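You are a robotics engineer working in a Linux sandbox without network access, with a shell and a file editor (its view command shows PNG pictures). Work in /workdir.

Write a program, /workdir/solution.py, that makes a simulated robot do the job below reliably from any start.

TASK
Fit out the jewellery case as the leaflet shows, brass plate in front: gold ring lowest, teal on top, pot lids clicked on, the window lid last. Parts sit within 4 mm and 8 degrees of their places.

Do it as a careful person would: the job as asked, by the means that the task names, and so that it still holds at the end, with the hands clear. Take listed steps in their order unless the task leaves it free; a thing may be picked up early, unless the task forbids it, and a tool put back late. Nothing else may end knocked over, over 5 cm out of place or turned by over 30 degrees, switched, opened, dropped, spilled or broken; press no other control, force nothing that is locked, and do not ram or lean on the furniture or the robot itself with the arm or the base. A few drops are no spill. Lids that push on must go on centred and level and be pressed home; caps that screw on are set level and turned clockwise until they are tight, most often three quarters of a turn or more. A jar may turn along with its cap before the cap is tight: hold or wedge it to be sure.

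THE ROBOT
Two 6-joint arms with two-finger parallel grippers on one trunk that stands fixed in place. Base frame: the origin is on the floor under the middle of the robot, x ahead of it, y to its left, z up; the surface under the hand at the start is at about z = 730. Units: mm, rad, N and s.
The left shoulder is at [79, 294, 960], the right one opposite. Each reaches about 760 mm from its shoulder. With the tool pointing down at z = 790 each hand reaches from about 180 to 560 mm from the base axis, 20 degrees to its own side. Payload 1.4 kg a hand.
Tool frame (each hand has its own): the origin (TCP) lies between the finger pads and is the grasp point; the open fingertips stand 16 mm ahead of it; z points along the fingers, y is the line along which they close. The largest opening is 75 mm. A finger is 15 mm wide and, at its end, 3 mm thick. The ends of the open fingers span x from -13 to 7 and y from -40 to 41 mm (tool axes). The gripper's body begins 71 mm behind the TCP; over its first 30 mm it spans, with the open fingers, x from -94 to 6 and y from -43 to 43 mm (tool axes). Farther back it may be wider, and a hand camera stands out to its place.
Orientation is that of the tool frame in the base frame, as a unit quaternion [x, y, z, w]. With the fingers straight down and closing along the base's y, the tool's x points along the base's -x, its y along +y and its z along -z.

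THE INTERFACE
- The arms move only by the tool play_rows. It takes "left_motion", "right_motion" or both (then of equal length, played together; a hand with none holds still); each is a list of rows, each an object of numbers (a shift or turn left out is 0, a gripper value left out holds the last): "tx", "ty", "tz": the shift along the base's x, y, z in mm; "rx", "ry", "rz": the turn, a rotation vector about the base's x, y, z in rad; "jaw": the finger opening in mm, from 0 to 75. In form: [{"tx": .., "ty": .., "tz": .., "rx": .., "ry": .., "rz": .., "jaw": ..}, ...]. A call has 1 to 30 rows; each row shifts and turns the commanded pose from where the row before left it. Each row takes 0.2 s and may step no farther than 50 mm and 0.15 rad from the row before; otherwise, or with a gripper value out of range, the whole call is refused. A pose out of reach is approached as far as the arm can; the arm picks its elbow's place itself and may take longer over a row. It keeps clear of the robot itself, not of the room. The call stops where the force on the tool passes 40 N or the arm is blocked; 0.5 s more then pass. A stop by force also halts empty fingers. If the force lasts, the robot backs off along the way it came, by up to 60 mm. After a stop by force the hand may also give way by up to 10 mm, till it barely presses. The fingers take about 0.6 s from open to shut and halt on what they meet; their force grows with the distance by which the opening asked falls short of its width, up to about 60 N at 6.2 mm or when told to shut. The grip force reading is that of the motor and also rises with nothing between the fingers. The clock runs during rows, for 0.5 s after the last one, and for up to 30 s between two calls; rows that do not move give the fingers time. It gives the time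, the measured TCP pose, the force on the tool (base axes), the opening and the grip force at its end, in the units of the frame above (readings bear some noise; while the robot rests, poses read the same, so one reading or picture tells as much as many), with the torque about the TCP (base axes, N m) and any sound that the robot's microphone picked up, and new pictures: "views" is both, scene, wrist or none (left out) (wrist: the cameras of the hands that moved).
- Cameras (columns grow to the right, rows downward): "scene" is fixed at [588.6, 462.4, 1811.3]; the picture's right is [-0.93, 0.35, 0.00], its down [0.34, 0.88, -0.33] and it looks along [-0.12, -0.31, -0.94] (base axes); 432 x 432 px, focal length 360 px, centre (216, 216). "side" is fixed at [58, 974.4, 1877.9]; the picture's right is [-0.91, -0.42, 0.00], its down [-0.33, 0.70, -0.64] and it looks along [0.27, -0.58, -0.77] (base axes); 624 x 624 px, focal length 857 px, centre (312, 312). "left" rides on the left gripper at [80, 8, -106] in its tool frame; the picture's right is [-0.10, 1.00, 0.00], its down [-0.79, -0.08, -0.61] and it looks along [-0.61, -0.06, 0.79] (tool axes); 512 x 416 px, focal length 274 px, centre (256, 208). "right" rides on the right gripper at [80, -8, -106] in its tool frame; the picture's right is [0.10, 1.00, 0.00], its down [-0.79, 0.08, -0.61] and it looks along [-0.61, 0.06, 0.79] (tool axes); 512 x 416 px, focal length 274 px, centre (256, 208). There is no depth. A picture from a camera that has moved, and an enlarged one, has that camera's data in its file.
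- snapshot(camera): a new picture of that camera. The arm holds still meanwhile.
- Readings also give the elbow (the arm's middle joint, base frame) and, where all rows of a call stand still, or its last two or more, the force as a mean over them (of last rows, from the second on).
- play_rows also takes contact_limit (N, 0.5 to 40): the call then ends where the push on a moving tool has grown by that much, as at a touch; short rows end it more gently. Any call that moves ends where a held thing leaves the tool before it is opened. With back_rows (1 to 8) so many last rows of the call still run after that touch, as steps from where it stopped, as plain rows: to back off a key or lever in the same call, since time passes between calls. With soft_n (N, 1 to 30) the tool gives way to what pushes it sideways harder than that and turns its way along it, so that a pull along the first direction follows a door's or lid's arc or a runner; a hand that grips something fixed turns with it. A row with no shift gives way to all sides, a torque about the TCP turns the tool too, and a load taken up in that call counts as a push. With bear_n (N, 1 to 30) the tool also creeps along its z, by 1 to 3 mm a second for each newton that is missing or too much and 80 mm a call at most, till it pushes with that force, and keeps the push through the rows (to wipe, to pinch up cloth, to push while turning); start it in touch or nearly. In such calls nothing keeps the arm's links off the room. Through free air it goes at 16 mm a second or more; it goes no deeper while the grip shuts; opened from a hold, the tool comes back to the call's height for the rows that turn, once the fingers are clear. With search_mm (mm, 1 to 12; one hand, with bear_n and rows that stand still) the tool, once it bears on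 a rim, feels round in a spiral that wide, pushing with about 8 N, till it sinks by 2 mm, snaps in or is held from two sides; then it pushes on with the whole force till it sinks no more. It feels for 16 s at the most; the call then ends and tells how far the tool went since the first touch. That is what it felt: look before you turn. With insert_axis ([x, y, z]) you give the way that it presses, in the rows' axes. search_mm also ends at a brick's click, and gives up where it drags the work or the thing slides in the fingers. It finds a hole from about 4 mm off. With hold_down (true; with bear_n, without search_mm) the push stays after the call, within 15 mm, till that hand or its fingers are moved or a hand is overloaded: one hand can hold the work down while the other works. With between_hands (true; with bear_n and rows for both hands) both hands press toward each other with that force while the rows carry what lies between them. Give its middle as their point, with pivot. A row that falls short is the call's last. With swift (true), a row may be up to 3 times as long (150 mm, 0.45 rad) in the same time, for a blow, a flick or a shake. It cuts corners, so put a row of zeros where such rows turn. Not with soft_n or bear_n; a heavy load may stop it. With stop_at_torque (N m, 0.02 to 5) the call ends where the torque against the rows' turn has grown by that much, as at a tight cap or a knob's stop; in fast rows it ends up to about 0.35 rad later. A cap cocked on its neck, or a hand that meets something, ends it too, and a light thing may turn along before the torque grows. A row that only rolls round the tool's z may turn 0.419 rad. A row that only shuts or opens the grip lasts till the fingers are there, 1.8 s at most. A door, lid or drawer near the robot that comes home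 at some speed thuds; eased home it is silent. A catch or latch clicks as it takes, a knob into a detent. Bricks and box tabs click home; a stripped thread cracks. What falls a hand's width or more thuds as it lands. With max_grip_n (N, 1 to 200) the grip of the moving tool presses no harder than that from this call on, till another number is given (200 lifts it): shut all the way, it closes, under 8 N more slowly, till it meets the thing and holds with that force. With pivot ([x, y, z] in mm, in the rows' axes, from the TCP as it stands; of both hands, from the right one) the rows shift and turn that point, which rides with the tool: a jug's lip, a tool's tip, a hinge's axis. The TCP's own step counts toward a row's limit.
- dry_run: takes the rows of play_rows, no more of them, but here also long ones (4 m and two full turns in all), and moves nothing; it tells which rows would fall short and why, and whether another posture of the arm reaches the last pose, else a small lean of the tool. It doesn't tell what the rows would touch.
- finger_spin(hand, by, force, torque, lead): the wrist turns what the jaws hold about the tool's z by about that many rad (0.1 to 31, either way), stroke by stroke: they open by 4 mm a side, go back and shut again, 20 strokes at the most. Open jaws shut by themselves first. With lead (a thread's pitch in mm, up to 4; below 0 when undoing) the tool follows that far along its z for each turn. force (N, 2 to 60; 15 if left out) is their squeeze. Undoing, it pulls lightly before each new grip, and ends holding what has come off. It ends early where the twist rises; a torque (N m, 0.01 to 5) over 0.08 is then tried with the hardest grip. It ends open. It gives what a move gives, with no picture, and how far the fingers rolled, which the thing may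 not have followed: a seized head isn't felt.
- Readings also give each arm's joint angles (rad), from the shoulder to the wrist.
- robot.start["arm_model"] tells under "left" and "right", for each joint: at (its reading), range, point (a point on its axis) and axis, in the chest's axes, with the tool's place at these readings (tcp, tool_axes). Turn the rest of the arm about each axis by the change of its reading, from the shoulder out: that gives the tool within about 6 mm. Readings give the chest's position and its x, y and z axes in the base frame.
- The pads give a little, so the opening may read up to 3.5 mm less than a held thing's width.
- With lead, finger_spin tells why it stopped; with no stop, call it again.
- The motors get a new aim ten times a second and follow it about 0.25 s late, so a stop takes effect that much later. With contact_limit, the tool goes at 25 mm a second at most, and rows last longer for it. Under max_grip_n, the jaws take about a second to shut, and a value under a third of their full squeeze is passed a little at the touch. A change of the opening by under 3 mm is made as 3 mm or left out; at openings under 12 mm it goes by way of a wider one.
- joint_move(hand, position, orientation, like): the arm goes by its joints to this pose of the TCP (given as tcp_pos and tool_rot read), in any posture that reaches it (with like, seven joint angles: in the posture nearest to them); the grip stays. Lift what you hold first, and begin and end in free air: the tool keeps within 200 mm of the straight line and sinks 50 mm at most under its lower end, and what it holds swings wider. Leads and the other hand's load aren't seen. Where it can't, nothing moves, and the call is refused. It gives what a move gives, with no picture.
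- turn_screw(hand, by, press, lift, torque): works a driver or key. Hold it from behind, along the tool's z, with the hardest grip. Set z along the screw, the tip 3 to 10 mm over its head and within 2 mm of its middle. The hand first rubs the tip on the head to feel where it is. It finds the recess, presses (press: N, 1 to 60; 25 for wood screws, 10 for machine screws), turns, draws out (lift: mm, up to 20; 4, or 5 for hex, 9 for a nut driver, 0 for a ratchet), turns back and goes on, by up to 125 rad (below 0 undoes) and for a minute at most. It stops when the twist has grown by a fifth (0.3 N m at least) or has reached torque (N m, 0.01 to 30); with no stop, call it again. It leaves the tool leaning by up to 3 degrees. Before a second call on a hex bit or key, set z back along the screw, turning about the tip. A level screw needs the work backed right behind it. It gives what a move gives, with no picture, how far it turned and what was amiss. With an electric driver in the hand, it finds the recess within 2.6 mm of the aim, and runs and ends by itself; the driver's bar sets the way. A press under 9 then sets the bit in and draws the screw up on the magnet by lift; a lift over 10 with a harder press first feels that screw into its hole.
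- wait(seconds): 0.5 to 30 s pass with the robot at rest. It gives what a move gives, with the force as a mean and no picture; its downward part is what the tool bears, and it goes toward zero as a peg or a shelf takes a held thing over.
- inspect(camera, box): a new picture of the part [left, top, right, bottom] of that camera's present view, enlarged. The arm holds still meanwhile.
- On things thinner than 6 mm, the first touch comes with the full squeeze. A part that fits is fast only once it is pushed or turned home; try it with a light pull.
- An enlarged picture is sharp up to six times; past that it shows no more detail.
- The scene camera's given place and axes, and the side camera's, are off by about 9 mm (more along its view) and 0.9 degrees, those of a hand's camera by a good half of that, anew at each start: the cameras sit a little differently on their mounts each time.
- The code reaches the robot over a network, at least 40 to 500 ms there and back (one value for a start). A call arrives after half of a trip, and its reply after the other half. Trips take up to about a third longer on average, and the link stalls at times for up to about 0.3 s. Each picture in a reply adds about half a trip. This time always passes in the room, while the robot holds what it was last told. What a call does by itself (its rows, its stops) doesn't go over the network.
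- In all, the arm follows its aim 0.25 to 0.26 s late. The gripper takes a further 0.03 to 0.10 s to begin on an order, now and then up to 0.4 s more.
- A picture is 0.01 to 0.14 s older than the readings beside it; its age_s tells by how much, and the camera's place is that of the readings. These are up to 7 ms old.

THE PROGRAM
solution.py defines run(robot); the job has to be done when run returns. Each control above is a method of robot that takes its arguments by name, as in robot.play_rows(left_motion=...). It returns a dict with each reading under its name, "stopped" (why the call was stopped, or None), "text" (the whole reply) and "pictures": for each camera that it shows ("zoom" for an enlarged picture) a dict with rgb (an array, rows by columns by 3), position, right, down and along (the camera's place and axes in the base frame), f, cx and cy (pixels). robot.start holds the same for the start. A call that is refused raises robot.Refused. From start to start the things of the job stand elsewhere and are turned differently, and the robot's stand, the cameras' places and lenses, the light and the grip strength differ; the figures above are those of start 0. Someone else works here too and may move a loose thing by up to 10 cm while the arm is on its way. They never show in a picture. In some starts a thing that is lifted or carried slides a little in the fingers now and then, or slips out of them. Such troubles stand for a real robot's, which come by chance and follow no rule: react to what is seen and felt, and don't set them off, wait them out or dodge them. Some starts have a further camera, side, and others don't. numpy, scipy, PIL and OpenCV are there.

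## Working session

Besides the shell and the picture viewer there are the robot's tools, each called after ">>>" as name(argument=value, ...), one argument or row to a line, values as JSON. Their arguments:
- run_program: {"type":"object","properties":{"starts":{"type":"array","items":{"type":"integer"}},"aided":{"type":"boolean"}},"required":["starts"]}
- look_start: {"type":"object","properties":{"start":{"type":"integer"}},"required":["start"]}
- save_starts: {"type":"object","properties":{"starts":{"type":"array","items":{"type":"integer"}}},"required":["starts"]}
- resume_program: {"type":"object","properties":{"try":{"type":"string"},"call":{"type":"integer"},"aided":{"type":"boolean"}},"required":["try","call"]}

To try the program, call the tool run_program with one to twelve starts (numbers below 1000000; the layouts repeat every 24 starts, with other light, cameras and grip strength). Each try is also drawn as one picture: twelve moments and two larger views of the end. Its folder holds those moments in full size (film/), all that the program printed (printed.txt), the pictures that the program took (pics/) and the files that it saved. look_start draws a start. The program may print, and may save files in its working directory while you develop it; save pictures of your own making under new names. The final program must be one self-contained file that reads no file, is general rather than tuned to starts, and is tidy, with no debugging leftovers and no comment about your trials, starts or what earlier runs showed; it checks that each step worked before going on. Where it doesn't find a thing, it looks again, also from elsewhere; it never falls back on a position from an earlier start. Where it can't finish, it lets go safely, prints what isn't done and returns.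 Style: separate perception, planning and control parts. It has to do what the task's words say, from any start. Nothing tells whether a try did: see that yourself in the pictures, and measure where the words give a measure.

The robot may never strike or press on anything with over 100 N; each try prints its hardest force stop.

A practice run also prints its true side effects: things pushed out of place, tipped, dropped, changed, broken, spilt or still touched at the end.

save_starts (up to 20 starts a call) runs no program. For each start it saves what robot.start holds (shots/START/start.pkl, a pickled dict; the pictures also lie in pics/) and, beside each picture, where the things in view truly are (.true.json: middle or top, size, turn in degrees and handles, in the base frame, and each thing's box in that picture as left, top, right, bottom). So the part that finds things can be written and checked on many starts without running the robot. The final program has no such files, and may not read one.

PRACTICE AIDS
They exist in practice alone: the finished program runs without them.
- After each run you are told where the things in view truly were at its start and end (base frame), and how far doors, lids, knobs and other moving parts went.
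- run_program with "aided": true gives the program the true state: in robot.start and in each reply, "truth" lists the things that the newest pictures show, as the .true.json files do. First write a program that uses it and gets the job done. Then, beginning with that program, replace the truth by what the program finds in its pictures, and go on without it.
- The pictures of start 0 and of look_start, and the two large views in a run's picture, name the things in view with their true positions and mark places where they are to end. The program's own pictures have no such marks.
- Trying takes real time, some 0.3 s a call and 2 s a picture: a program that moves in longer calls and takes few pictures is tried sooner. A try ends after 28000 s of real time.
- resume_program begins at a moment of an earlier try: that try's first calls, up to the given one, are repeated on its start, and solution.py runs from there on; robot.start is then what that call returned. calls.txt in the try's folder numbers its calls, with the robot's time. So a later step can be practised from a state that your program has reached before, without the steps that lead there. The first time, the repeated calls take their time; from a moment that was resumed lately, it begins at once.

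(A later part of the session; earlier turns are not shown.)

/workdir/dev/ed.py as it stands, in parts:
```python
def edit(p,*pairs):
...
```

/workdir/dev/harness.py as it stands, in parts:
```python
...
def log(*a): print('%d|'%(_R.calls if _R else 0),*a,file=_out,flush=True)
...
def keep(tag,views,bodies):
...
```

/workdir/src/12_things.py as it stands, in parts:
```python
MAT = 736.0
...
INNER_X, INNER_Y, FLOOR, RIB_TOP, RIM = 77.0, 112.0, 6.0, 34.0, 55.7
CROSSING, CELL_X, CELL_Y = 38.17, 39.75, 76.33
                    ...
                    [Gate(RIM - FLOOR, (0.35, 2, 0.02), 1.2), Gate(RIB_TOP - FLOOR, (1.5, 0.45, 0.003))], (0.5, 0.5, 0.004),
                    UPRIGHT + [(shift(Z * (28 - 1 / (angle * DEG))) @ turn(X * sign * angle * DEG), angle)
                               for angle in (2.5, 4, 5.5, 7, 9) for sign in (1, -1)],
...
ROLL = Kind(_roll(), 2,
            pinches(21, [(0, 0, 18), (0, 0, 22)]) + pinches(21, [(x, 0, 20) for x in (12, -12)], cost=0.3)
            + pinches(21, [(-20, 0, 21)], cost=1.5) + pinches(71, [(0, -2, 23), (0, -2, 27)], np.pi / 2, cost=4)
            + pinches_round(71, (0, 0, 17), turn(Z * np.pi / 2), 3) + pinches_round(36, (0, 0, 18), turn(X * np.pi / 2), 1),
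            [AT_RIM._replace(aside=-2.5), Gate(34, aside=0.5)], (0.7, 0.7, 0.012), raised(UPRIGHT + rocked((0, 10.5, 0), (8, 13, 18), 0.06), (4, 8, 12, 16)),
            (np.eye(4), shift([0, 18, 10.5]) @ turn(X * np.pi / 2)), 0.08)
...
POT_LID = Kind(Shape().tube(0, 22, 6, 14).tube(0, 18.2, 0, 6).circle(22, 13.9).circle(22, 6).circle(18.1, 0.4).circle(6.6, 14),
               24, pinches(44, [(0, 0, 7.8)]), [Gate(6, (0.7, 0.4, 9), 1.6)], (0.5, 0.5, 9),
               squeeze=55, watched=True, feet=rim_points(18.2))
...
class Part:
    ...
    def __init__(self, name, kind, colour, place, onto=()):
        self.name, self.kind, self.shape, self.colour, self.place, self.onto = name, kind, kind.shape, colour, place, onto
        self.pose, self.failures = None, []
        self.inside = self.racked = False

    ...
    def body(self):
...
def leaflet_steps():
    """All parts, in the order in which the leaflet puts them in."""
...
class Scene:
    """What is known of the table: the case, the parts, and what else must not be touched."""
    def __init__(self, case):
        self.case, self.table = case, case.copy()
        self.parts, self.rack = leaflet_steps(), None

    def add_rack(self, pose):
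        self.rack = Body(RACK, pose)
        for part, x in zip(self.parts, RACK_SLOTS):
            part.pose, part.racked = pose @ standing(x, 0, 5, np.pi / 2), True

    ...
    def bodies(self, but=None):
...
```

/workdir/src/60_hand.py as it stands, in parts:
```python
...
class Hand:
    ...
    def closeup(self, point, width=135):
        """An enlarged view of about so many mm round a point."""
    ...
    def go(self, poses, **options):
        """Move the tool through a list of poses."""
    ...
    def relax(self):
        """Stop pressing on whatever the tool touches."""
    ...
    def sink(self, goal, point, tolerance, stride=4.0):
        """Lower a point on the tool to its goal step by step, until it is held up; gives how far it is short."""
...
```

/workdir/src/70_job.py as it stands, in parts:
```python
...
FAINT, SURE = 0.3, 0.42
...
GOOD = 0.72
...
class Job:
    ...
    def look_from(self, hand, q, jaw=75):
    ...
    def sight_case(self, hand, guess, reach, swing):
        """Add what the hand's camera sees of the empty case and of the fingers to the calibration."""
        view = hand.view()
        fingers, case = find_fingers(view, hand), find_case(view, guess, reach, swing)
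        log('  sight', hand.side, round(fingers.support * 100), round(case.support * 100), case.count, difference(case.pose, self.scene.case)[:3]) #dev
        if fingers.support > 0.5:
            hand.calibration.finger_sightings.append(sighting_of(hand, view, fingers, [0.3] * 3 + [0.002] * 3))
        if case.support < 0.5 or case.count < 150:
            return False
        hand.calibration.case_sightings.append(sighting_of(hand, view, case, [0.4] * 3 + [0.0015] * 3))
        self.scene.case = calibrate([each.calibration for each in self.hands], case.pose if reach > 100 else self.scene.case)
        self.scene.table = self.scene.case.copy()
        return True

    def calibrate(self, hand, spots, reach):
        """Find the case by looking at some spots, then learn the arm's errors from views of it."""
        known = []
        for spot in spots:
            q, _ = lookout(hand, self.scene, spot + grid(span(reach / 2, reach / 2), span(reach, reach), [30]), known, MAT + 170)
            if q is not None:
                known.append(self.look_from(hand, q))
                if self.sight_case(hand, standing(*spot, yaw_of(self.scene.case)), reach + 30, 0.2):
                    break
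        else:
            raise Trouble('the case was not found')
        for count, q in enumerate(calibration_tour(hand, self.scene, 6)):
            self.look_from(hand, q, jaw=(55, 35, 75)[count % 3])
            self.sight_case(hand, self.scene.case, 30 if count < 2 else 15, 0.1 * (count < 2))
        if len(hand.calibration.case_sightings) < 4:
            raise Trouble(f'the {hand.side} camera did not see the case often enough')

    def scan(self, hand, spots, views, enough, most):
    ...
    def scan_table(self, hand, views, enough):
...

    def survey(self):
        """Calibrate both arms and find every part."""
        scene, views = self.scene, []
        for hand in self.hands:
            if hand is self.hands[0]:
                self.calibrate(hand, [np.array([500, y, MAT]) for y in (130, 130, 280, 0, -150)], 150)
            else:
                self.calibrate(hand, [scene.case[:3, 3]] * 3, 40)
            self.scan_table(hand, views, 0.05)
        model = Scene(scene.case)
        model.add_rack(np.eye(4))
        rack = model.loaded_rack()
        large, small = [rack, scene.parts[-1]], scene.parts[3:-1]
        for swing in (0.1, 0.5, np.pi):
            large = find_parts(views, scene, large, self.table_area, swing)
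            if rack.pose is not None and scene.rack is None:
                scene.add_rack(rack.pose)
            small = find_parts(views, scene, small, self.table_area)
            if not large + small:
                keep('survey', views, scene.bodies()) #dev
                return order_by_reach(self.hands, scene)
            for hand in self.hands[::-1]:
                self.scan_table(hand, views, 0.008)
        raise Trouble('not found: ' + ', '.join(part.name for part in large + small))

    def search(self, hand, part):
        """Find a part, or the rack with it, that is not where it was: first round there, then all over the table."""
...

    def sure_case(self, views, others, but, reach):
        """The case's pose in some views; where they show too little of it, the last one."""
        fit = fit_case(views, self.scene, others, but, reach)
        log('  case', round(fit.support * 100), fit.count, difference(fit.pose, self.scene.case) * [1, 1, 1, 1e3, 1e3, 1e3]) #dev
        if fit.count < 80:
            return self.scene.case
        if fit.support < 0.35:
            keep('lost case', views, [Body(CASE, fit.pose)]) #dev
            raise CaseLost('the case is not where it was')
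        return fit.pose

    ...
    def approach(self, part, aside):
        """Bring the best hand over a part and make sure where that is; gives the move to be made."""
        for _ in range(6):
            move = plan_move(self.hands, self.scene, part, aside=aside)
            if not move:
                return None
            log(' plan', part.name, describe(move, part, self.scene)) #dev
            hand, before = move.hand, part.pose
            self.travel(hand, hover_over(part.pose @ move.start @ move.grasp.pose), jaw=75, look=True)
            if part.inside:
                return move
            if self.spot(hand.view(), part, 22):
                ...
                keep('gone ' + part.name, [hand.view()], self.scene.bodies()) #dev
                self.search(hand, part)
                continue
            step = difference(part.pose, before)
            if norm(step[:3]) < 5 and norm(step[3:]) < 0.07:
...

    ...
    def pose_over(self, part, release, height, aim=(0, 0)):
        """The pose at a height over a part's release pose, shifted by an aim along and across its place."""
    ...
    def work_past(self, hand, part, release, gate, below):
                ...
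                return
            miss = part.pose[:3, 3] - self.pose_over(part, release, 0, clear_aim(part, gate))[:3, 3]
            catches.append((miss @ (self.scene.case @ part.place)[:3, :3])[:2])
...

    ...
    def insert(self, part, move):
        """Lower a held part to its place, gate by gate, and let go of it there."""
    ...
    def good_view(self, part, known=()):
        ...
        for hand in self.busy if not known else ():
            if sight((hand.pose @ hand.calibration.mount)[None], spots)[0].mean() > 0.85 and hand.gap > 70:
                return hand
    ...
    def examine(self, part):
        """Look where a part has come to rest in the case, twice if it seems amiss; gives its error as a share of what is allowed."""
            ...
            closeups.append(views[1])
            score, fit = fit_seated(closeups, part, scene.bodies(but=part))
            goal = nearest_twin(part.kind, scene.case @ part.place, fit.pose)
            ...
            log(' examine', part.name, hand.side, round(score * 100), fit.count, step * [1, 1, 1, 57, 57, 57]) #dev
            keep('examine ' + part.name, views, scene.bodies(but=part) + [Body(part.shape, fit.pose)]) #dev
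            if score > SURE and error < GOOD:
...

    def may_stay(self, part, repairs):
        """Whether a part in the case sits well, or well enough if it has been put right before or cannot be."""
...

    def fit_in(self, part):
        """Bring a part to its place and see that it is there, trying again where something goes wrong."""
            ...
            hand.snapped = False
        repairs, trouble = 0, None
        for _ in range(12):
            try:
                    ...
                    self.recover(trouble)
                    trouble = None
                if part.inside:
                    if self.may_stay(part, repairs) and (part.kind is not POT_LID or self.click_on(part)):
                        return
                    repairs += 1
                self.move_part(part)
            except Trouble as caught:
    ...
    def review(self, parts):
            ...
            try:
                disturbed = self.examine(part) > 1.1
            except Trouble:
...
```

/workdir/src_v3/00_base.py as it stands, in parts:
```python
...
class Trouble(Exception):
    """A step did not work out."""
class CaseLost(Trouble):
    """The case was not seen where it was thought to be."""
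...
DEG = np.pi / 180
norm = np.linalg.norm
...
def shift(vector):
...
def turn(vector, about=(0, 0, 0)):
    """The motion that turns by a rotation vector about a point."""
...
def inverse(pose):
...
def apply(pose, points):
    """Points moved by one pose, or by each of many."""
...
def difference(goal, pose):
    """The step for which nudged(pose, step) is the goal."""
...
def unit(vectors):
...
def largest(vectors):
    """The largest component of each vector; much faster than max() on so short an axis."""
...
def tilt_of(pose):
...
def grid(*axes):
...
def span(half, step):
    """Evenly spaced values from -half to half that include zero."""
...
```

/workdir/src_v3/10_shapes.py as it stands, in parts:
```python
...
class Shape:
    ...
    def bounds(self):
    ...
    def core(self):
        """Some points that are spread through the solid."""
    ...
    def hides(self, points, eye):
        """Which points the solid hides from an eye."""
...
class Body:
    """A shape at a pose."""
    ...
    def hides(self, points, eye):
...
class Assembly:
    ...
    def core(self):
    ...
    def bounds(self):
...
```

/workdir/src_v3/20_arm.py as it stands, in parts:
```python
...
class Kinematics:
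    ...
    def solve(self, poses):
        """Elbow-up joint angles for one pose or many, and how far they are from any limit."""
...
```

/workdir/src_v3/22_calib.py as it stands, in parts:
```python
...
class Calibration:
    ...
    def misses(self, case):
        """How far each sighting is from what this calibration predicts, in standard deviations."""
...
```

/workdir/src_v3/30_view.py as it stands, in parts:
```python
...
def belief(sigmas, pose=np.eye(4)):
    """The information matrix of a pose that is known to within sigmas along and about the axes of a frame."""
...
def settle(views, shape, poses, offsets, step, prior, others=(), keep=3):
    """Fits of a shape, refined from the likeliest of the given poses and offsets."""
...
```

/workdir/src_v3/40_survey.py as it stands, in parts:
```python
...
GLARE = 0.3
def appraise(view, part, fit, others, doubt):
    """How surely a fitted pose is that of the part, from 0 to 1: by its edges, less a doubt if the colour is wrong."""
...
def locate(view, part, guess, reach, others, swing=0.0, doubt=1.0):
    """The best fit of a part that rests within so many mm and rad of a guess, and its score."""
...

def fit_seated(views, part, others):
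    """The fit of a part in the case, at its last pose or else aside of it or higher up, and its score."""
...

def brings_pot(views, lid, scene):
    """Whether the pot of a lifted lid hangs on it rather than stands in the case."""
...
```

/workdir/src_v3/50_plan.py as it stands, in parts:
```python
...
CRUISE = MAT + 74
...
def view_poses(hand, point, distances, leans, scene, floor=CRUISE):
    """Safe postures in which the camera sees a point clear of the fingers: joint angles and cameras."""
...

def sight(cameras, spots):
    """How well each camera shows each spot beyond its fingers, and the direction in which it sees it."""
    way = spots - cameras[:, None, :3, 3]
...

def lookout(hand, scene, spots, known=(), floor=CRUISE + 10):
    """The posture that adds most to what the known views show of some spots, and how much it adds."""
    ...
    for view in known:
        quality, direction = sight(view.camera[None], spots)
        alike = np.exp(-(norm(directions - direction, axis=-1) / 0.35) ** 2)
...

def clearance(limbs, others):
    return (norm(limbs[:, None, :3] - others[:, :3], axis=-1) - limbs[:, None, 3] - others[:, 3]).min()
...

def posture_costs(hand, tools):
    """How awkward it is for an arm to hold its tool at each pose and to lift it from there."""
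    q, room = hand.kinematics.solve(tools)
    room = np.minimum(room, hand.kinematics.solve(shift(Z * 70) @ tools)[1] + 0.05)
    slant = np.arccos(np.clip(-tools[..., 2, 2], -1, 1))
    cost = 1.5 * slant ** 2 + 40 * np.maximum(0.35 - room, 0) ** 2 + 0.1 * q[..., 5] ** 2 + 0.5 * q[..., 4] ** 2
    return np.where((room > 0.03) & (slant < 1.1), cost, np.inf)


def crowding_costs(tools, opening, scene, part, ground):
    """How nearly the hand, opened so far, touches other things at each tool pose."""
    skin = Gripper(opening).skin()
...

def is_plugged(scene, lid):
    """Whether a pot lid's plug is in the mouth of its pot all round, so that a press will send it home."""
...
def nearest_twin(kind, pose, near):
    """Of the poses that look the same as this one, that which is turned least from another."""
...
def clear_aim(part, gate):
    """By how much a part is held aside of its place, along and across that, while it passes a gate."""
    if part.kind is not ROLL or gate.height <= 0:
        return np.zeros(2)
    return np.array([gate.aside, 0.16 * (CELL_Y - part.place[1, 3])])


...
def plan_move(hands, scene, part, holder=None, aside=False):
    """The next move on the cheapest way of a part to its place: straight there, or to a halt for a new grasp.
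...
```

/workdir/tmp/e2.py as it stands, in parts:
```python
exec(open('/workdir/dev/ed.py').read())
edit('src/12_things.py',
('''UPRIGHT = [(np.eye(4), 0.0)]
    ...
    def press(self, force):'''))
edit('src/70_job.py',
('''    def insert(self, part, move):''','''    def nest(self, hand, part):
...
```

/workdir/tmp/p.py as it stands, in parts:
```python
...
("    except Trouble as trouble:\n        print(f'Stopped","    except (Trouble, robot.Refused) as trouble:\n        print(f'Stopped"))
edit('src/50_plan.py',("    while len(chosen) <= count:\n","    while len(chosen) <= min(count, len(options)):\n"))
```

```bash
cd /workdir; cat > tmp/e3.py <<'EOF'
exec(open('/workdir/dev/ed.py').read())
edit('src/40_survey.py',
(("def fit_seated(","def brings_pot("),'''def fit_seated(views, part, scene):
    """The fit of a part in the case, at its last pose or else aside of it or higher up, and its score.

    Soft parts show few clear edges, so the poses in which they can rest at their place are given a start.
    """
    kind, others, results = part.kind, scene.bodies(but=part), []
    loose = [6, 6, 3, *[0.03 if kind.round else 0.1] * 2, 0.1]
    trials = [(part.pose, 4, [0, 3], loose, 0), (part.pose, 14, np.arange(0, 37, 3), loose, 0)]
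    if not kind.snug:
        trials.insert(0, (scene.case @ part.place, 4, [0], [6, 6, 0.7, 0.02, 0.02, 0.1], 0.12))
    if kind is ROLL and not part.onto:
        side = np.sign(part.place[1, 3] - CELL_Y)
        trials.insert(0, (scene.case @ part.place @ turn(X * side * 0.3, -10.5 * side * Y), 4, [0], [6, 6, 1, 0.08, 0.08, 0.05], 0.05))
    for pose, reach, heights, sigmas, start in trials:
        if reach > 4 and max(score for _, score, _ in results) > 0.5:
            break
        step = 1.5 if reach > 4 else 1.0
        poses = [pose @ turn(Z * yaw) for yaw in span(0.02 * reach * (not kind.round), 2.5 * step / kind.radius)]
        for fit in settle(views, part.shape, poses, grid(span(reach, step), span(reach, step), heights), step, belief(sigmas), others):
            scores = [appraise(view, part, fit, others, GLARE) for view in views]
            results.append((np.mean(scores) + start, max(scores), fit))
    return max(results, key=lambda item: item[0])[1:]


'''))
edit('src/50_plan.py',
(("def sight(","def lookout("),'''def sight(cameras, spots, scene):
    """How well each camera shows each spot beyond its fingers and over the case's walls, and the direction in which it sees it."""
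    way = spots - cameras[:, None, :3, 3]
    x, y, z = np.moveaxis(way @ cameras[:, :3, :3], -1, 0)
    framed = (np.abs(x) < 0.8 * z) & (y > -0.66 * z) & (y < -0.16 * z)
    at_rim = spots + way * np.maximum(scene.case[2, 3] + RIM - spots[:, 2:], 0) / way[..., 2:]
    walled, open_above = (largest(np.abs(apply(inverse(scene.case), points)[..., :2]) - (INNER_X, INNER_Y)) < 0 for points in (spots, at_rim))
    return framed * (open_above | ~walled) * np.abs(unit(way)[..., 2]) ** 1.5 * np.minimum(300 / norm(way, axis=-1), 1.3), unit(way)


'''),
("sight(cameras, spots)\n","sight(cameras, spots, scene)\n"),
("sight(view.camera[None], spots)","sight(view.camera[None], spots, scene)"),
("def clearance(limbs",'''def end_view(hands, scene, part):
    """The hand, and its posture, whose camera best shows one end of a long part."""
    middle, length, options = apply(part.pose, part.shape.core.mean(0)), part.pose[:3, 0], []
    for hand in hands:
        q, cameras = view_poses(hand, middle, [220, 290, 370], np.arange(-0.45, 0.8, 0.2), scene, CRUISE + 10)
        for posture, eye in zip(q, cameras[:, :3, 3]):
            end = middle + length * np.sign((eye - middle) @ length) * part.shape.bounds[1][0]
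            hidden = any(body.hides(end[None] - 5 * Z, eye)[0] for body in scene.bodies(but=part))
            options.append((min(abs(unit(eye - middle) @ length), 0.8) - norm(eye - middle) / 1500 - hidden, hand, posture))
    if not options:
        raise Trouble(f'no camera can be brought to look at the {part.name}')
    return max(options, key=lambda option: option[0])[1:]


def clearance(limbs'''),
("def is_plugged(",'''def misplacement(scene, part, pose):
    """How far a part at a pose is from its place, as a share of the 4 mm and 8 degrees that are allowed."""
    pose, middle = inverse(scene.case) @ pose, np.mean(part.shape.bounds, axis=0)
    place, at = nearest_twin(part.kind, part.place, pose), apply(pose, middle)
    if part.kind is ROLL:
        # Its cell is so tight that a roll cannot be too far toward a wall.
        at[:2] = at[:2].clip((CELL_X - 0.7, CELL_Y - 24), (CELL_X + 0.7, CELL_Y + 24))
    x, y, z = at - apply(place, middle)
    return max(norm([x, y, max(z, 0)]) / 4, norm(difference(pose, place)[3:]) / (8 * DEG))


def is_plugged('''),
('''    if part.kind is not ROLL or gate.height <= 0:
        return np.zeros(2)
    return np.array([gate.aside, 0.16 * (CELL_Y - part.place[1, 3])])
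''','''    if part.kind is not ROLL:
        return np.zeros(2)
    inward = 3.5 if gate.height > 0 else 1.2 * min(part.repairs, 1)
    return np.array([gate.aside, inward * (CELL_Y - part.place[1, 3]) / 22])
'''))
edit('src/12_things.py',
("self.pose, self.failures = None, []","self.pose, self.failures, self.repairs = None, [], 0"))
edit('src/70_job.py',
("sight((hand.pose @ hand.calibration.mount)[None], spots)","sight((hand.pose @ hand.calibration.mount)[None], spots, self.scene)"),
(("            score, fit = fit_seated(closeups","            keep('examine"),'''            score, fit = fit_seated(closeups, part, scene)
            error = misplacement(scene, part, fit.pose)
            log(' examine', part.name, hand.side, round(score * 100), fit.count, difference(fit.pose, nearest_twin(part.kind, scene.case @ part.place, fit.pose)) * [1, 1, 1, 57, 57, 57], '%.2f' % error) #dev
'''),
(("    def may_stay(","    def fit_in("),'''    def may_stay(self, part):
        """Whether a part in the case sits well, or well enough if it has been put right before or cannot be."""
        error = self.examine(part)
        if error < GOOD or self.hands[0].snapped or (part.kind is POT_LID and is_plugged(self.scene, part)):
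            return True
        return error < 1.1 and (error < GOOD + 0.1 * part.repairs or not plan_move(self.hands, self.scene, part))

'''),
("        repairs, trouble = 0, None\n","        trouble = None\n"),
("self.may_stay(part, repairs)","self.may_stay(part)"),
("                    repairs += 1\n","                    part.repairs += 1\n"),
("self.examine(part) > 1.1","self.examine(part) > 0.95"),
('''            miss = part.pose[:3, 3] - self.pose_over(part, release, 0, clear_aim''','''            if below < 0 and heights.max() < gate.height - 5:
                # It only rubs on its guides, and will slide home when it is let go.
                hand.relax()
                hand.sink(shift(Z * (below - heights.mean())) @ hand.pose, hand.foot, kind.tolerance, kind.stride)
                return
            miss = part.pose[:3, 3] - self.pose_over(part, release, 0, clear_aim'''),
('''    def sure_case(self''','''    def tell_round_side(self, part):
        """Look at a lying roll from one end, since from above its round side looks like its flat one."""
        if part.kind is ROLL and tilt_of(part.pose) > 1:
            hand, q = end_view(self.hands, self.scene, part)
            self.look_from(hand, q)
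            view, others = hand.closeup(apply(part.pose, 18 * Z), 160), self.scene.bodies(but=part)
            _, fit = locate(view, part, part.pose, 22, others, 0.2, GLARE)
            finds = [locate(view, part, fit.pose @ turn(X * angle, 18 * Z), 4, others, 0.05, GLARE) for angle in (0, np.pi)]
            score, fit = max(finds, key=lambda find: find[0])
            log('  round side', [round(100 * find[0]) for find in finds]) #dev
            keep('side ' + part.name, [view], [Body(part.shape, fit.pose)]) #dev
            if score > SURE:
                part.pose = fit.pose

    def sure_case(self'''),
('''        for _ in range(6):
            move = plan_move(self.hands, self.scene, part, aside=aside)''','''        self.tell_round_side(part)
        for _ in range(6):
            move = plan_move(self.hands, self.scene, part, aside=aside)'''),
('''                self.search(hand, part)
                continue''','''                self.search(hand, part)
                self.tell_round_side(part)
                continue'''),
)
EOF
python3 tmp/e3.py; cat dev/plan24.py; sed -n 1,70p src/22_calib.py
```

```text
exec(open('/workdir/dev/lib.py').read())
class FH:
    def __init__(s,st,side): s.side=side;s.kinematics=Kinematics(st,side)
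def scene_of(n):
    st=pickle.load(open(f'/workdir/shots/{n}/start.pkl','rb'));T={}
    for f in glob.glob(f'/workdir/shots/{n}/pics/*.true.json'):
        for t in json.load(open(f))['things']: T[(t['name'],tuple(t['centre']))]=t
    T=list(T.values());c=[t for t in T if 'case' in t['name']][0]
    sc=Scene(standing(c['centre'][0]+1,c['centre'][1],MAT,(c['yaw']+90)*DEG))
    sc.rack=Body(RACK,sc.case@shift([-150,280,0]))
    for p in sc.parts:
        if p.kind is POT_LID: p.pose=sc.case@shift([-150,{'red':-185,'green':-272,'white':-358}[p.colour],0]);continue
        key={'ring post':'post','ring roll':'roll'}.get(p.name,p.name).split()
        t=[t for t in T if all(k in t['name'].split() for k in key)]
        if not t: print('missing',p.name);p.pose=sc.case@shift([-100,-300,0]);continue
        t=t[0];T.remove(t);yaw=t['yaw']*DEG+(np.pi/2 if p.kind in(ROLL,WINDOW_LID) else 0)
        p.pose=standing(*t['centre'][:2],t['foot_top_z'][0],yaw);p.racked='divider' in p.name
        if p.kind is ROLL and t['foot_top_z'][1]-t['foot_top_z'][0]<28: p.pose=p.pose@ROLL.rests[1]
    return st,sc
def describe(m,p,sc):
    t=p.pose@m.start@m.grasp.pose;g=(m.release if m.halt else destination(sc,p)@m.release)
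    rel='halt(%d,%d)t%d'%(*g[:2,3],tilt_of(g)/DEG) if m.halt else 'h%d t%d'%(lowest(p.shape,m.release)+.5,tilt_of(m.release)/DEG+.5)
    mis=min(norm(difference(m.start@tw,np.eye(4))[3:]) for tw in p.kind.twins)/DEG
    return '%s%s w%d o%d s%d/%d%s %s c%.1f'%(m.hand.side[0].upper(),'',m.grasp.width,m.opening,np.arccos(min(1,-t[2,2]))/DEG+.5,np.arccos(min(1,-(g@m.grasp.pose)[2,2]))/DEG+.5,' mis%d'%mis if mis>1 else '',rel,m.cost)
if __name__=='__main__':
  verbose=len(sys.argv)<4
  for n in map(int,sys.argv[1:]):
    st,sc=scene_of(n);hands=[FH(st,s) for s in('left','right')];t0=time.time();out=[];cnt=0
    order_by_reach(hands,sc)
    for p in sc.parts:
        line=[];c0=0
        try:
            for k in range(5):
                m=plan_move(hands,sc,p)
                while not m:
                    b=find_blocker(hands,sc,p)
                    if not b: raise Trouble()
                    mb=plan_move(hands,sc,b,aside=True);line.append('ASIDE '+b.name+' '+describe(mb,b,sc));b.pose=mb.release;c0=50;m=plan_move(hands,sc,p)
                line.append(describe(m,p,sc));cnt+=1;c0=max(c0,m.cost-4*m.halt)
                if not m.halt: break
                g=m.release
                if tilt_of(g)<.7: g=standing(*g[:2,3],MAT,yaw_of(g))
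                p.pose=g
        except Trouble as e: line.append('FAIL');c0=99
        p.pose=destination(sc,p);p.inside=True
        if verbose or c0>11: out.append('   %s: %s'%(p.name,' | '.join(line)))
    print(n,sc.case[:2,3],cnt,'moves %.0fs'%(time.time()-t0));print('\n'.join(out),flush=True)

Sighting = namedtuple('Sighting', 'motor slack camera information')


class Calibration:
    """Where an arm's links and camera truly are, given what its motors read.

    Each joint has an offset, gives under the arm's weight, and has play; the camera sits a
    little off its place. All of these are fitted to sightings of the case and of the fingers.
    """

    MEAN = np.array([[0] * 6, [0, 1.5e-3, 1.5e-3, 4e-3, 4e-3, 0], [3.2e-3, 1.5e-3, 1e-3, 1e-3, 3e-3, 1.7e-3], [0] * 6])
    SPREAD = np.array([[0.02, 0.02, 0.02, 0.05, 0.05, 0.05], [1e-6, 1e-3, 1.5e-3, 8e-3, 8e-3, 1e-6], [1e-3] * 6,
                       [4, 4, 4, 0.006, 0.006, 0.006]])

    def __init__(self, kinematics, start, side):
        picture = start['pictures'][side]
        axes = Rotation.from_matrix(np.array([picture['right'], picture['down'], picture['along']]).T)
        self.kinematics = kinematics
        self.nominal = inverse(kinematics.pose(kinematics.motor_angles(start, side))) @ frame(axes.as_matrix(), picture['position'])
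        self.case_sightings, self.finger_sightings = [], []
        self.adopt(np.zeros(self.MEAN.size))

    def adopt(self, deviations):
        self.deviations = deviations
        self.offset, self.flex, self.play, seat = self.MEAN + self.SPREAD * deviations.reshape(self.MEAN.shape)
        self.mount = nudged(self.nominal, seat)

    def bias(self, q):
        return self.offset + self.flex * self.kinematics.weight_torques(q)

    def links(self, motor, slack):
        """The links' angles; slack tells, from -1 to 1, where in its play each motor stands."""
        return motor + self.bias(motor) - self.play * slack

    def misses(self, case):
        """How far each sighting is from what this calibration predicts, in standard deviations."""
        out = []
        for sighting in self.case_sightings:
            camera = self.kinematics.pose(self.links(sighting.motor, sighting.slack)) @ self.mount
            out.append(sighting.information @ difference(inverse(case) @ camera @ inverse(sighting.camera), np.eye(4)))
        for sighting in self.finger_sightings:
            out.append(sighting.information @ difference(self.mount @ inverse(sighting.camera), np.eye(4)))
        return np.array(out).reshape(-1, 6)


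def sighting_of(hand, view, fit, sigmas):
    """The camera's pose in the frame of a fitted shape, weighted for the fit and for further noise."""
    axes = np.kron(np.eye(2), fit.pose[:3, :3])
    spread = np.linalg.inv(axes.T @ fit.information @ axes + belief([30] * 3 + [0.2] * 3)) + np.diag(np.square(sigmas))
    weight = np.linalg.cholesky(np.linalg.inv(spread)).T
    return Sighting(hand.motor, hand.slack, inverse(fit.pose) @ view.camera, weight)


def calibrate(calibrations, case):
    """Fit the arms' calibrations and the level case's pose to all sightings; gives that pose."""
    def unpack(x):
        for calibration, deviations in zip(calibrations, x[4:].reshape(len(calibrations), -1)):
            calibration.adopt(deviations)
        return standing(*x[:3], x[3] / 100)

    def residuals(x):
        pose = unpack(x)
        misses = np.vstack([calibration.misses(pose) for calibration in calibrations])
        softened = misses / (1 + np.sum(misses ** 2, axis=1, keepdims=True) / 60) ** 0.25
        return np.r_[softened.ravel(), x[4:], (x[2] - MAT) / 2]

    guess = np.r_[case[:3, 3], 100 * yaw_of(case), np.ravel([calibration.deviations for calibration in calibrations])]
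    return unpack(least_squares(residuals, guess, max_nfev=8, ftol=1e-4).x)
```

```bash
cd /workdir; cat > tmp/e4.py <<'EOF'
exec(open('/workdir/dev/ed.py').read())
edit('src/12_things.py',
("self.parts, self.rack = leaflet_steps(), None\n","self.parts, self.rack, self.disturbed = leaflet_steps(), None, False\n"),
("    def add_rack(self, pose):",'''    def place_case(self, pose):
        """Take a better pose for the empty case; the table is laid out round where that stood at first."""
        self.case, self.table = pose, self.table if self.disturbed else pose

    def add_rack(self, pose):'''),
("self.case, self.table = case, case.copy()","self.case = self.table = case"))
edit('src/22_calib.py',
("def sighting_of(",'''def sighting_of('''),
('''        return np.array(out).reshape(-1, 6)
''','''        return np.array(out).reshape(-1, 6)

    def strain(self, case):
        """How ill the sightings agree with one another and with what is likely of an arm."""
        return np.sum(self.misses(case) ** 2) / (len(self.case_sightings) + len(self.finger_sightings)) + np.mean(self.deviations ** 2) * 6
'''))
edit('src/70_job.py',
('''        self.scene.case = calibrate([each.calibration for each in self.hands], case.pose if reach > 100 else self.scene.case)
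        self.scene.table = self.scene.case.copy()
''','''        self.scene.place_case(calibrate([each.calibration for each in self.hands], case.pose if reach > 100 else self.scene.case))
'''),
("reach + 30, 0.2):","reach + 30, 0.4 if self.scene.disturbed else 0.2):"),
("raise Trouble('the case was not found')","raise CaseLost('the case was not found')"),
('''        if len(hand.calibration.case_sightings) < 4:
            raise Trouble(f'the {hand.side} camera did not see the case often enough')
''','''        log('  strain', hand.side, hand.calibration.strain(self.scene.case), np.mean(hand.calibration.deviations ** 2) * 6, np.abs(hand.calibration.deviations).max(), norm(hand.calibration.misses(self.scene.case), axis=1)) #dev
        if len(hand.calibration.case_sightings) < 4 or hand.calibration.strain(self.scene.case) > 1000:
            raise CaseLost(f'the {hand.side} camera did not see the case stay in one place')
'''),
(('''    def survey(self):''','''        model = Scene(scene.case)'''),'''    def look_round(self, attempts=3):
        """Calibrate both arms and take views of the table, all over again if the case is moved meanwhile."""
        (left, right), views = self.hands, []
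        try:
            self.calibrate(left, [np.array([500, y, MAT]) for y in (130, 130, 280, 0, -150)], 150)
            self.scan_table(left, views, 0.05)
            self.calibrate(right, [self.scene.case[:3, 3]] * 3, 40)
            self.scan_table(right, views, 0.05)
            return views
        except CaseLost:
            if attempts == 1:
                raise
        self.scene.disturbed = any(hand.calibration.case_sightings for hand in self.hands)
        for hand in self.hands:
            hand.calibration.case_sightings.clear()
        return self.look_round(attempts - 1)

    def survey(self):
        """Find every part."""
        scene, views = self.scene, self.look_round()
'''))
edit('src/50_plan.py',
(('''def posture_costs(''','''def crowding_costs('''),'''def posture_costs(hand, tools):
    """How awkward it is for an arm to hold its tool at each pose and to lift it from there; a stretched arm is unsteady."""
    q, room = hand.kinematics.solve(tools)
    lifted, lifted_room = hand.kinematics.solve(shift(Z * 70) @ tools)
    room, bend = np.minimum(room, lifted_room + 0.05), (q + lifted)[..., 2] / 2 - hand.kinematics.straight
    slant = np.arccos(np.clip(-tools[..., 2, 2], -1, 1))
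    cost = 1.5 * slant ** 2 + 40 * np.maximum(0.35 - room, 0) ** 2 + 0.1 * q[..., 5] ** 2 + 0.5 * q[..., 4] ** 2
    return np.where((room > 0.03) & (slant < 1.1), cost + 45 * np.maximum(0.75 - bend, 0) ** 2, np.inf)


'''))
edit('src/12_things.py',("turn(X * sign * angle * DEG), angle)","turn(X * sign * angle * DEG), angle / 2)"))
edit('dev/plan24.py',("rel,m.cost)\n","rel,m.cost)+' b%.2f/%.2f'%tuple(m.hand.kinematics.solve(x)[0][2]-m.hand.kinematics.straight for x in(t,g@m.grasp.pose))\n"))
EOF
python3 tmp/e4.py; (python3 dev/plan24.py 22 17 > tmp/p1.txt &  python3 dev/plan24.py 19 13 > tmp/p2.txt; wait); cat tmp/p1.txt tmp/p2.txt | cut -c1-200
```

```text
22 [594. 125.] 23 moves 22s
   long divider: L w5 o25 s23/24 h20 t7 c5.2 b0.92/0.71
   short divider: L w5 o25 s30/30 h0 t0 c1.3 b1.58/0.93
   short divider: L w5 o25 s23/23 h0 t0 c0.8 b1.77/0.96
   ring post: L w15 o35 s23/33 h0 t12 c0.8 b1.99/0.79
   ring roll: L w21 o41 s38/41 mis7 h0 t18 c8.0 b0.62/1.06
   pillow: L w44 o64 s30/38 h18 t24 c8.5 b1.08/0.77
   ring roll: R w21 o41 s45/45 halt(407,221)t0 c7.3 b0.76/0.81 | L w21 o41 s30/32 h0 t13 c2.3 b2.00/0.86
   ring roll: R w21 o41 s45/45 mis9 halt(407,221)t0 c20.2 b0.68/0.96 | L w21 o41 s30/30 h16 t0 c9.4 b2.00/0.77
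   gold ring: L w24 o44 s38/38 h3 t0 c3.6 b1.93/0.88
   silver ring: L w24 o44 s38/38 h3 t0 c3.0 b1.77/0.93
   teal ring: L w24 o44 s38/38 h3 t0 c2.7 b2.05/0.92
   green pot: L w44 o64 s38/26 h0 t12 c1.4 b0.81/0.86
   red pot: R w44 o64 s15/15 halt(409,71)t0 c3.6 b1.02/0.84 | L w44 o64 s7/20 h0 t12 c0.4 b1.29/0.88
   white pot: R w44 o64 s23/23 halt(409,71)t0 c4.0 b0.99/1.12 | L w44 o64 s0/12 h0 t12 c0.6 b1.06/0.80
   green pot lid: L w44 o64 s30/30 h0 t0 c3.0 b0.67/0.92
   red pot lid: L w44 o64 s23/23 h0 t0 c1.2 b0.97/0.80
   white pot lid: R w44 o64 s0/0 halt(412,-63)t0 c3.9 b1.23/1.02 | L w44 o64 s15/15 h0 t0 c0.9 b0.89/0.85
   window lid: L w22 o42 s30/30 h0 t0 c0.9 b0.94/0.87
17 [595.  88.] 23 moves 24s
   long divider: L w5 o25 s23/24 h21 t9 c6.8 b1.27/0.68
   short divider: L w5 o25 s30/30 h0 t0 c1.3 b1.53/0.86
   short divider: L w5 o25 s23/23 h0 t0 c0.8 b1.73/0.85
   ring roll: L w21 o41 s38/41 h0 t18 c5.3 b0.64/0.95
   ring post: L w15 o35 s30/37 h0 t12 c1.4 b2.20/0.81
   ring roll: R w71 o75 s40/40 halt(413,194)t0 c9.9 b1.14/0.93 | L w21 o41 s30/32 h0 t13 c2.4 b2.06/0.74
   ring roll: R w21 o41 s38/38 halt(413,194)t0 c15.3 b0.93/0.75 | L w21 o41 s38/38 h16 t0 c10.9 b2.01/0.95
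   pillow: ASIDE white pot R w44 o64 s15/15 halt(485,-318)t0 c3.2 b0.81/1.44 | R w62 o75 s50/50 mis10 halt(413,194)t0 c19.4 b0.65/1.23 | L w44 o64 s38/44 h18 t24 c9.2 b2.20/0.72
   gold ring: L w24 o44 s38/38 h3 t0 c3.7 b1.86/0.75
   silver ring: L w24 o44 s38/38 h3 t0 c3.0 b1.68/0.80
   teal ring: L w24 o44 s38/38 h3 t0 c2.7 b1.99/0.79
   green pot: L w44 o64 s45/34 h0 t12 c2.0 b0.94/1.02
   red pot: R w44 o64 s50/42 h0 t12 c5.0 b1.92/0.67
   white pot: R w44 o64 s0/0 halt(406,0)t0 c3.7 b1.00/0.81 | L w44 o64 s8/19 h0 t12 c0.6 b0.99/0.97
   green pot lid: R w44 o64 s38/38 h0 t0 c3.0 b2.10/0.86
   red pot lid: L w44 o64 s23/23 h0 t0 c1.6 b0.85/0.83
   white pot lid: R w44 o64 s0/0 halt(404,-60)t0 c4.3 b1.37/1.06 | L w44 o64 s22/23 h0 t0 c1.3 b1.21/0.82
   window lid: L w22 o42 s30/30 h0 t0 c1.1 b0.82/0.78
19 [605. 118.] 24 moves 25s
   long divider: L w5 o25 s23/24 h21 t9 c7.3 b1.24/0.66
   short divider: L w5 o25 s30/30 h0 t0 c1.3 b1.49/0.82
   short divider: L w5 o25 s23/23 h0 t0 c0.8 b1.70/0.85
   ring post: L w15 o35 s30/37 h0 t12 c1.3 b2.22/0.82
   ring roll: R w21 o41 s45/45 halt(465,188)t0 c8.5 b1.87/0.81 | L w21 o41 s38/39 h0 t13 c3.5 b1.79/0.90
   pillow: R w62 o75 s45/45 halt(465,188)t0 c14.8 b1.19/0.87 | L w44 o64 s38/44 h18 t24 c9.2 b1.97/0.73
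   ring roll: R w21 o41 s45/45 halt(465,188)t0 c8.3 b0.96/0.91 | L w21 o41 s30/32 h0 t13 c2.6 b1.72/0.85
   ring roll: R w21 o41 s55/55 mis10 halt(465,188)t0 c20.9 b0.70/1.21 | L w21 o41 s38/38 h16 t0 c10.9 b1.79/0.95
   gold ring: L w24 o44 s38/38 h3 t0 c3.7 b1.88/0.76
   silver ring: L w24 o44 s38/38 h3 t0 c3.0 b1.72/0.81
   teal ring: L w24 o44 s38/38 h3 t0 c2.7 b2.05/0.80
   green pot: L w44 o64 s38/28 h0 t12 c1.8 b0.78/0.77
   red pot: R w44 o64 s15/15 halt(420,8)t0 c3.8 b0.93/1.14 | L w44 o64 s8/20 h0 t12 c0.6 b0.96/0.76
   white pot: L w44 o64 s45/34 h0 t12 c2.3 b0.71/1.27
   green pot lid: L w44 o64 s38/38 h0 t0 c3.2 b0.92/1.07
   red pot lid: L w44 o64 s23/23 h0 t0 c1.5 b0.90/0.83
   white pot lid: R w44 o64 s0/0 halt(420,-67)t0 c4.3 b1.21/0.99 | L w44 o64 s22/23 h0 t0 c1.3 b1.10/0.83
   window lid: L w22 o42 s38/38 h0 t0 c1.3 b1.07/1.03
13 [594. 123.] 25 moves 31s
   long divider: L w5 o25 s23/24 h20 t7 c5.0 b0.98/0.73
   short divider: L w5 o25 s30/30 h0 t0 c1.3 b1.59/0.91
   short divider: L w5 o25 s23/23 h0 t0 c0.8 b1.79/0.96
   ring post: L w15 o35 s22/33 h0 t12 c0.8 b2.15/0.79
   ring roll: R w21 o41 s38/38 halt(405,216)t0 c7.6 b2.41/0.72 | L w21 o41 s30/32 h0 t13 c3.0 b1.79/0.83
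   ring roll: R w36 o56 s30/30 halt(513,-272)t89 c16.0 b0.98/1.67 | R w71 o75 s30/48 halt(405,216)t12 c11.1 b0.96/1.03 | L w21 o41 s30/32 h0 t13 c2.2 b2.11/0.88
   pillow: R w44 o64 s38/38 halt(405,216)t0 c13.3 b0.91/0.72 | L w44 o64 s30/38 h18 t24 c8.6 b1.80/0.76
   ring roll: R w21 o41 s38/38 mis8 halt(405,216)t0 c18.6 b0.64/0.77 | L w21 o41 s30/30 h16 t0 c9.3 b2.00/0.78
   gold ring: L w24 o44 s38/38 h3 t0 c3.6 b1.92/0.87
   silver ring: L w24 o44 s38/38 h3 t0 c3.0 b1.71/0.92
   teal ring: L w24 o44 s38/38 h3 t0 c2.7 b2.05/0.92
   green pot: L w44 o64 s38/26 h0 t12 c2.3 b0.67/0.84
   red pot: R w44 o64 s15/15 halt(410,66)t0 c3.6 b0.92/0.87 | L w44 o64 s7/20 h0 t12 c0.4 b1.26/0.87
   white pot: L w44 o64 s50/39 h0 t12 c4.4 b0.63/1.46
   green pot lid: L w44 o64 s38/38 h0 t0 c3.1 b0.92/1.12
   red pot lid: L w44 o64 s23/23 h0 t0 c1.3 b0.93/0.78
   white pot lid: R w44 o64 s0/0 halt(415,-53)t0 c3.9 b1.20/0.96 | L w44 o64 s15/15 h0 t0 c0.9 b0.93/0.86
   window lid: L w22 o42 s30/30 h0 t0 c0.9 b0.98/0.85
```

```bash
cd /workdir; python3 dev/mk.py exp/e19.py
```

```text
(no output)
```

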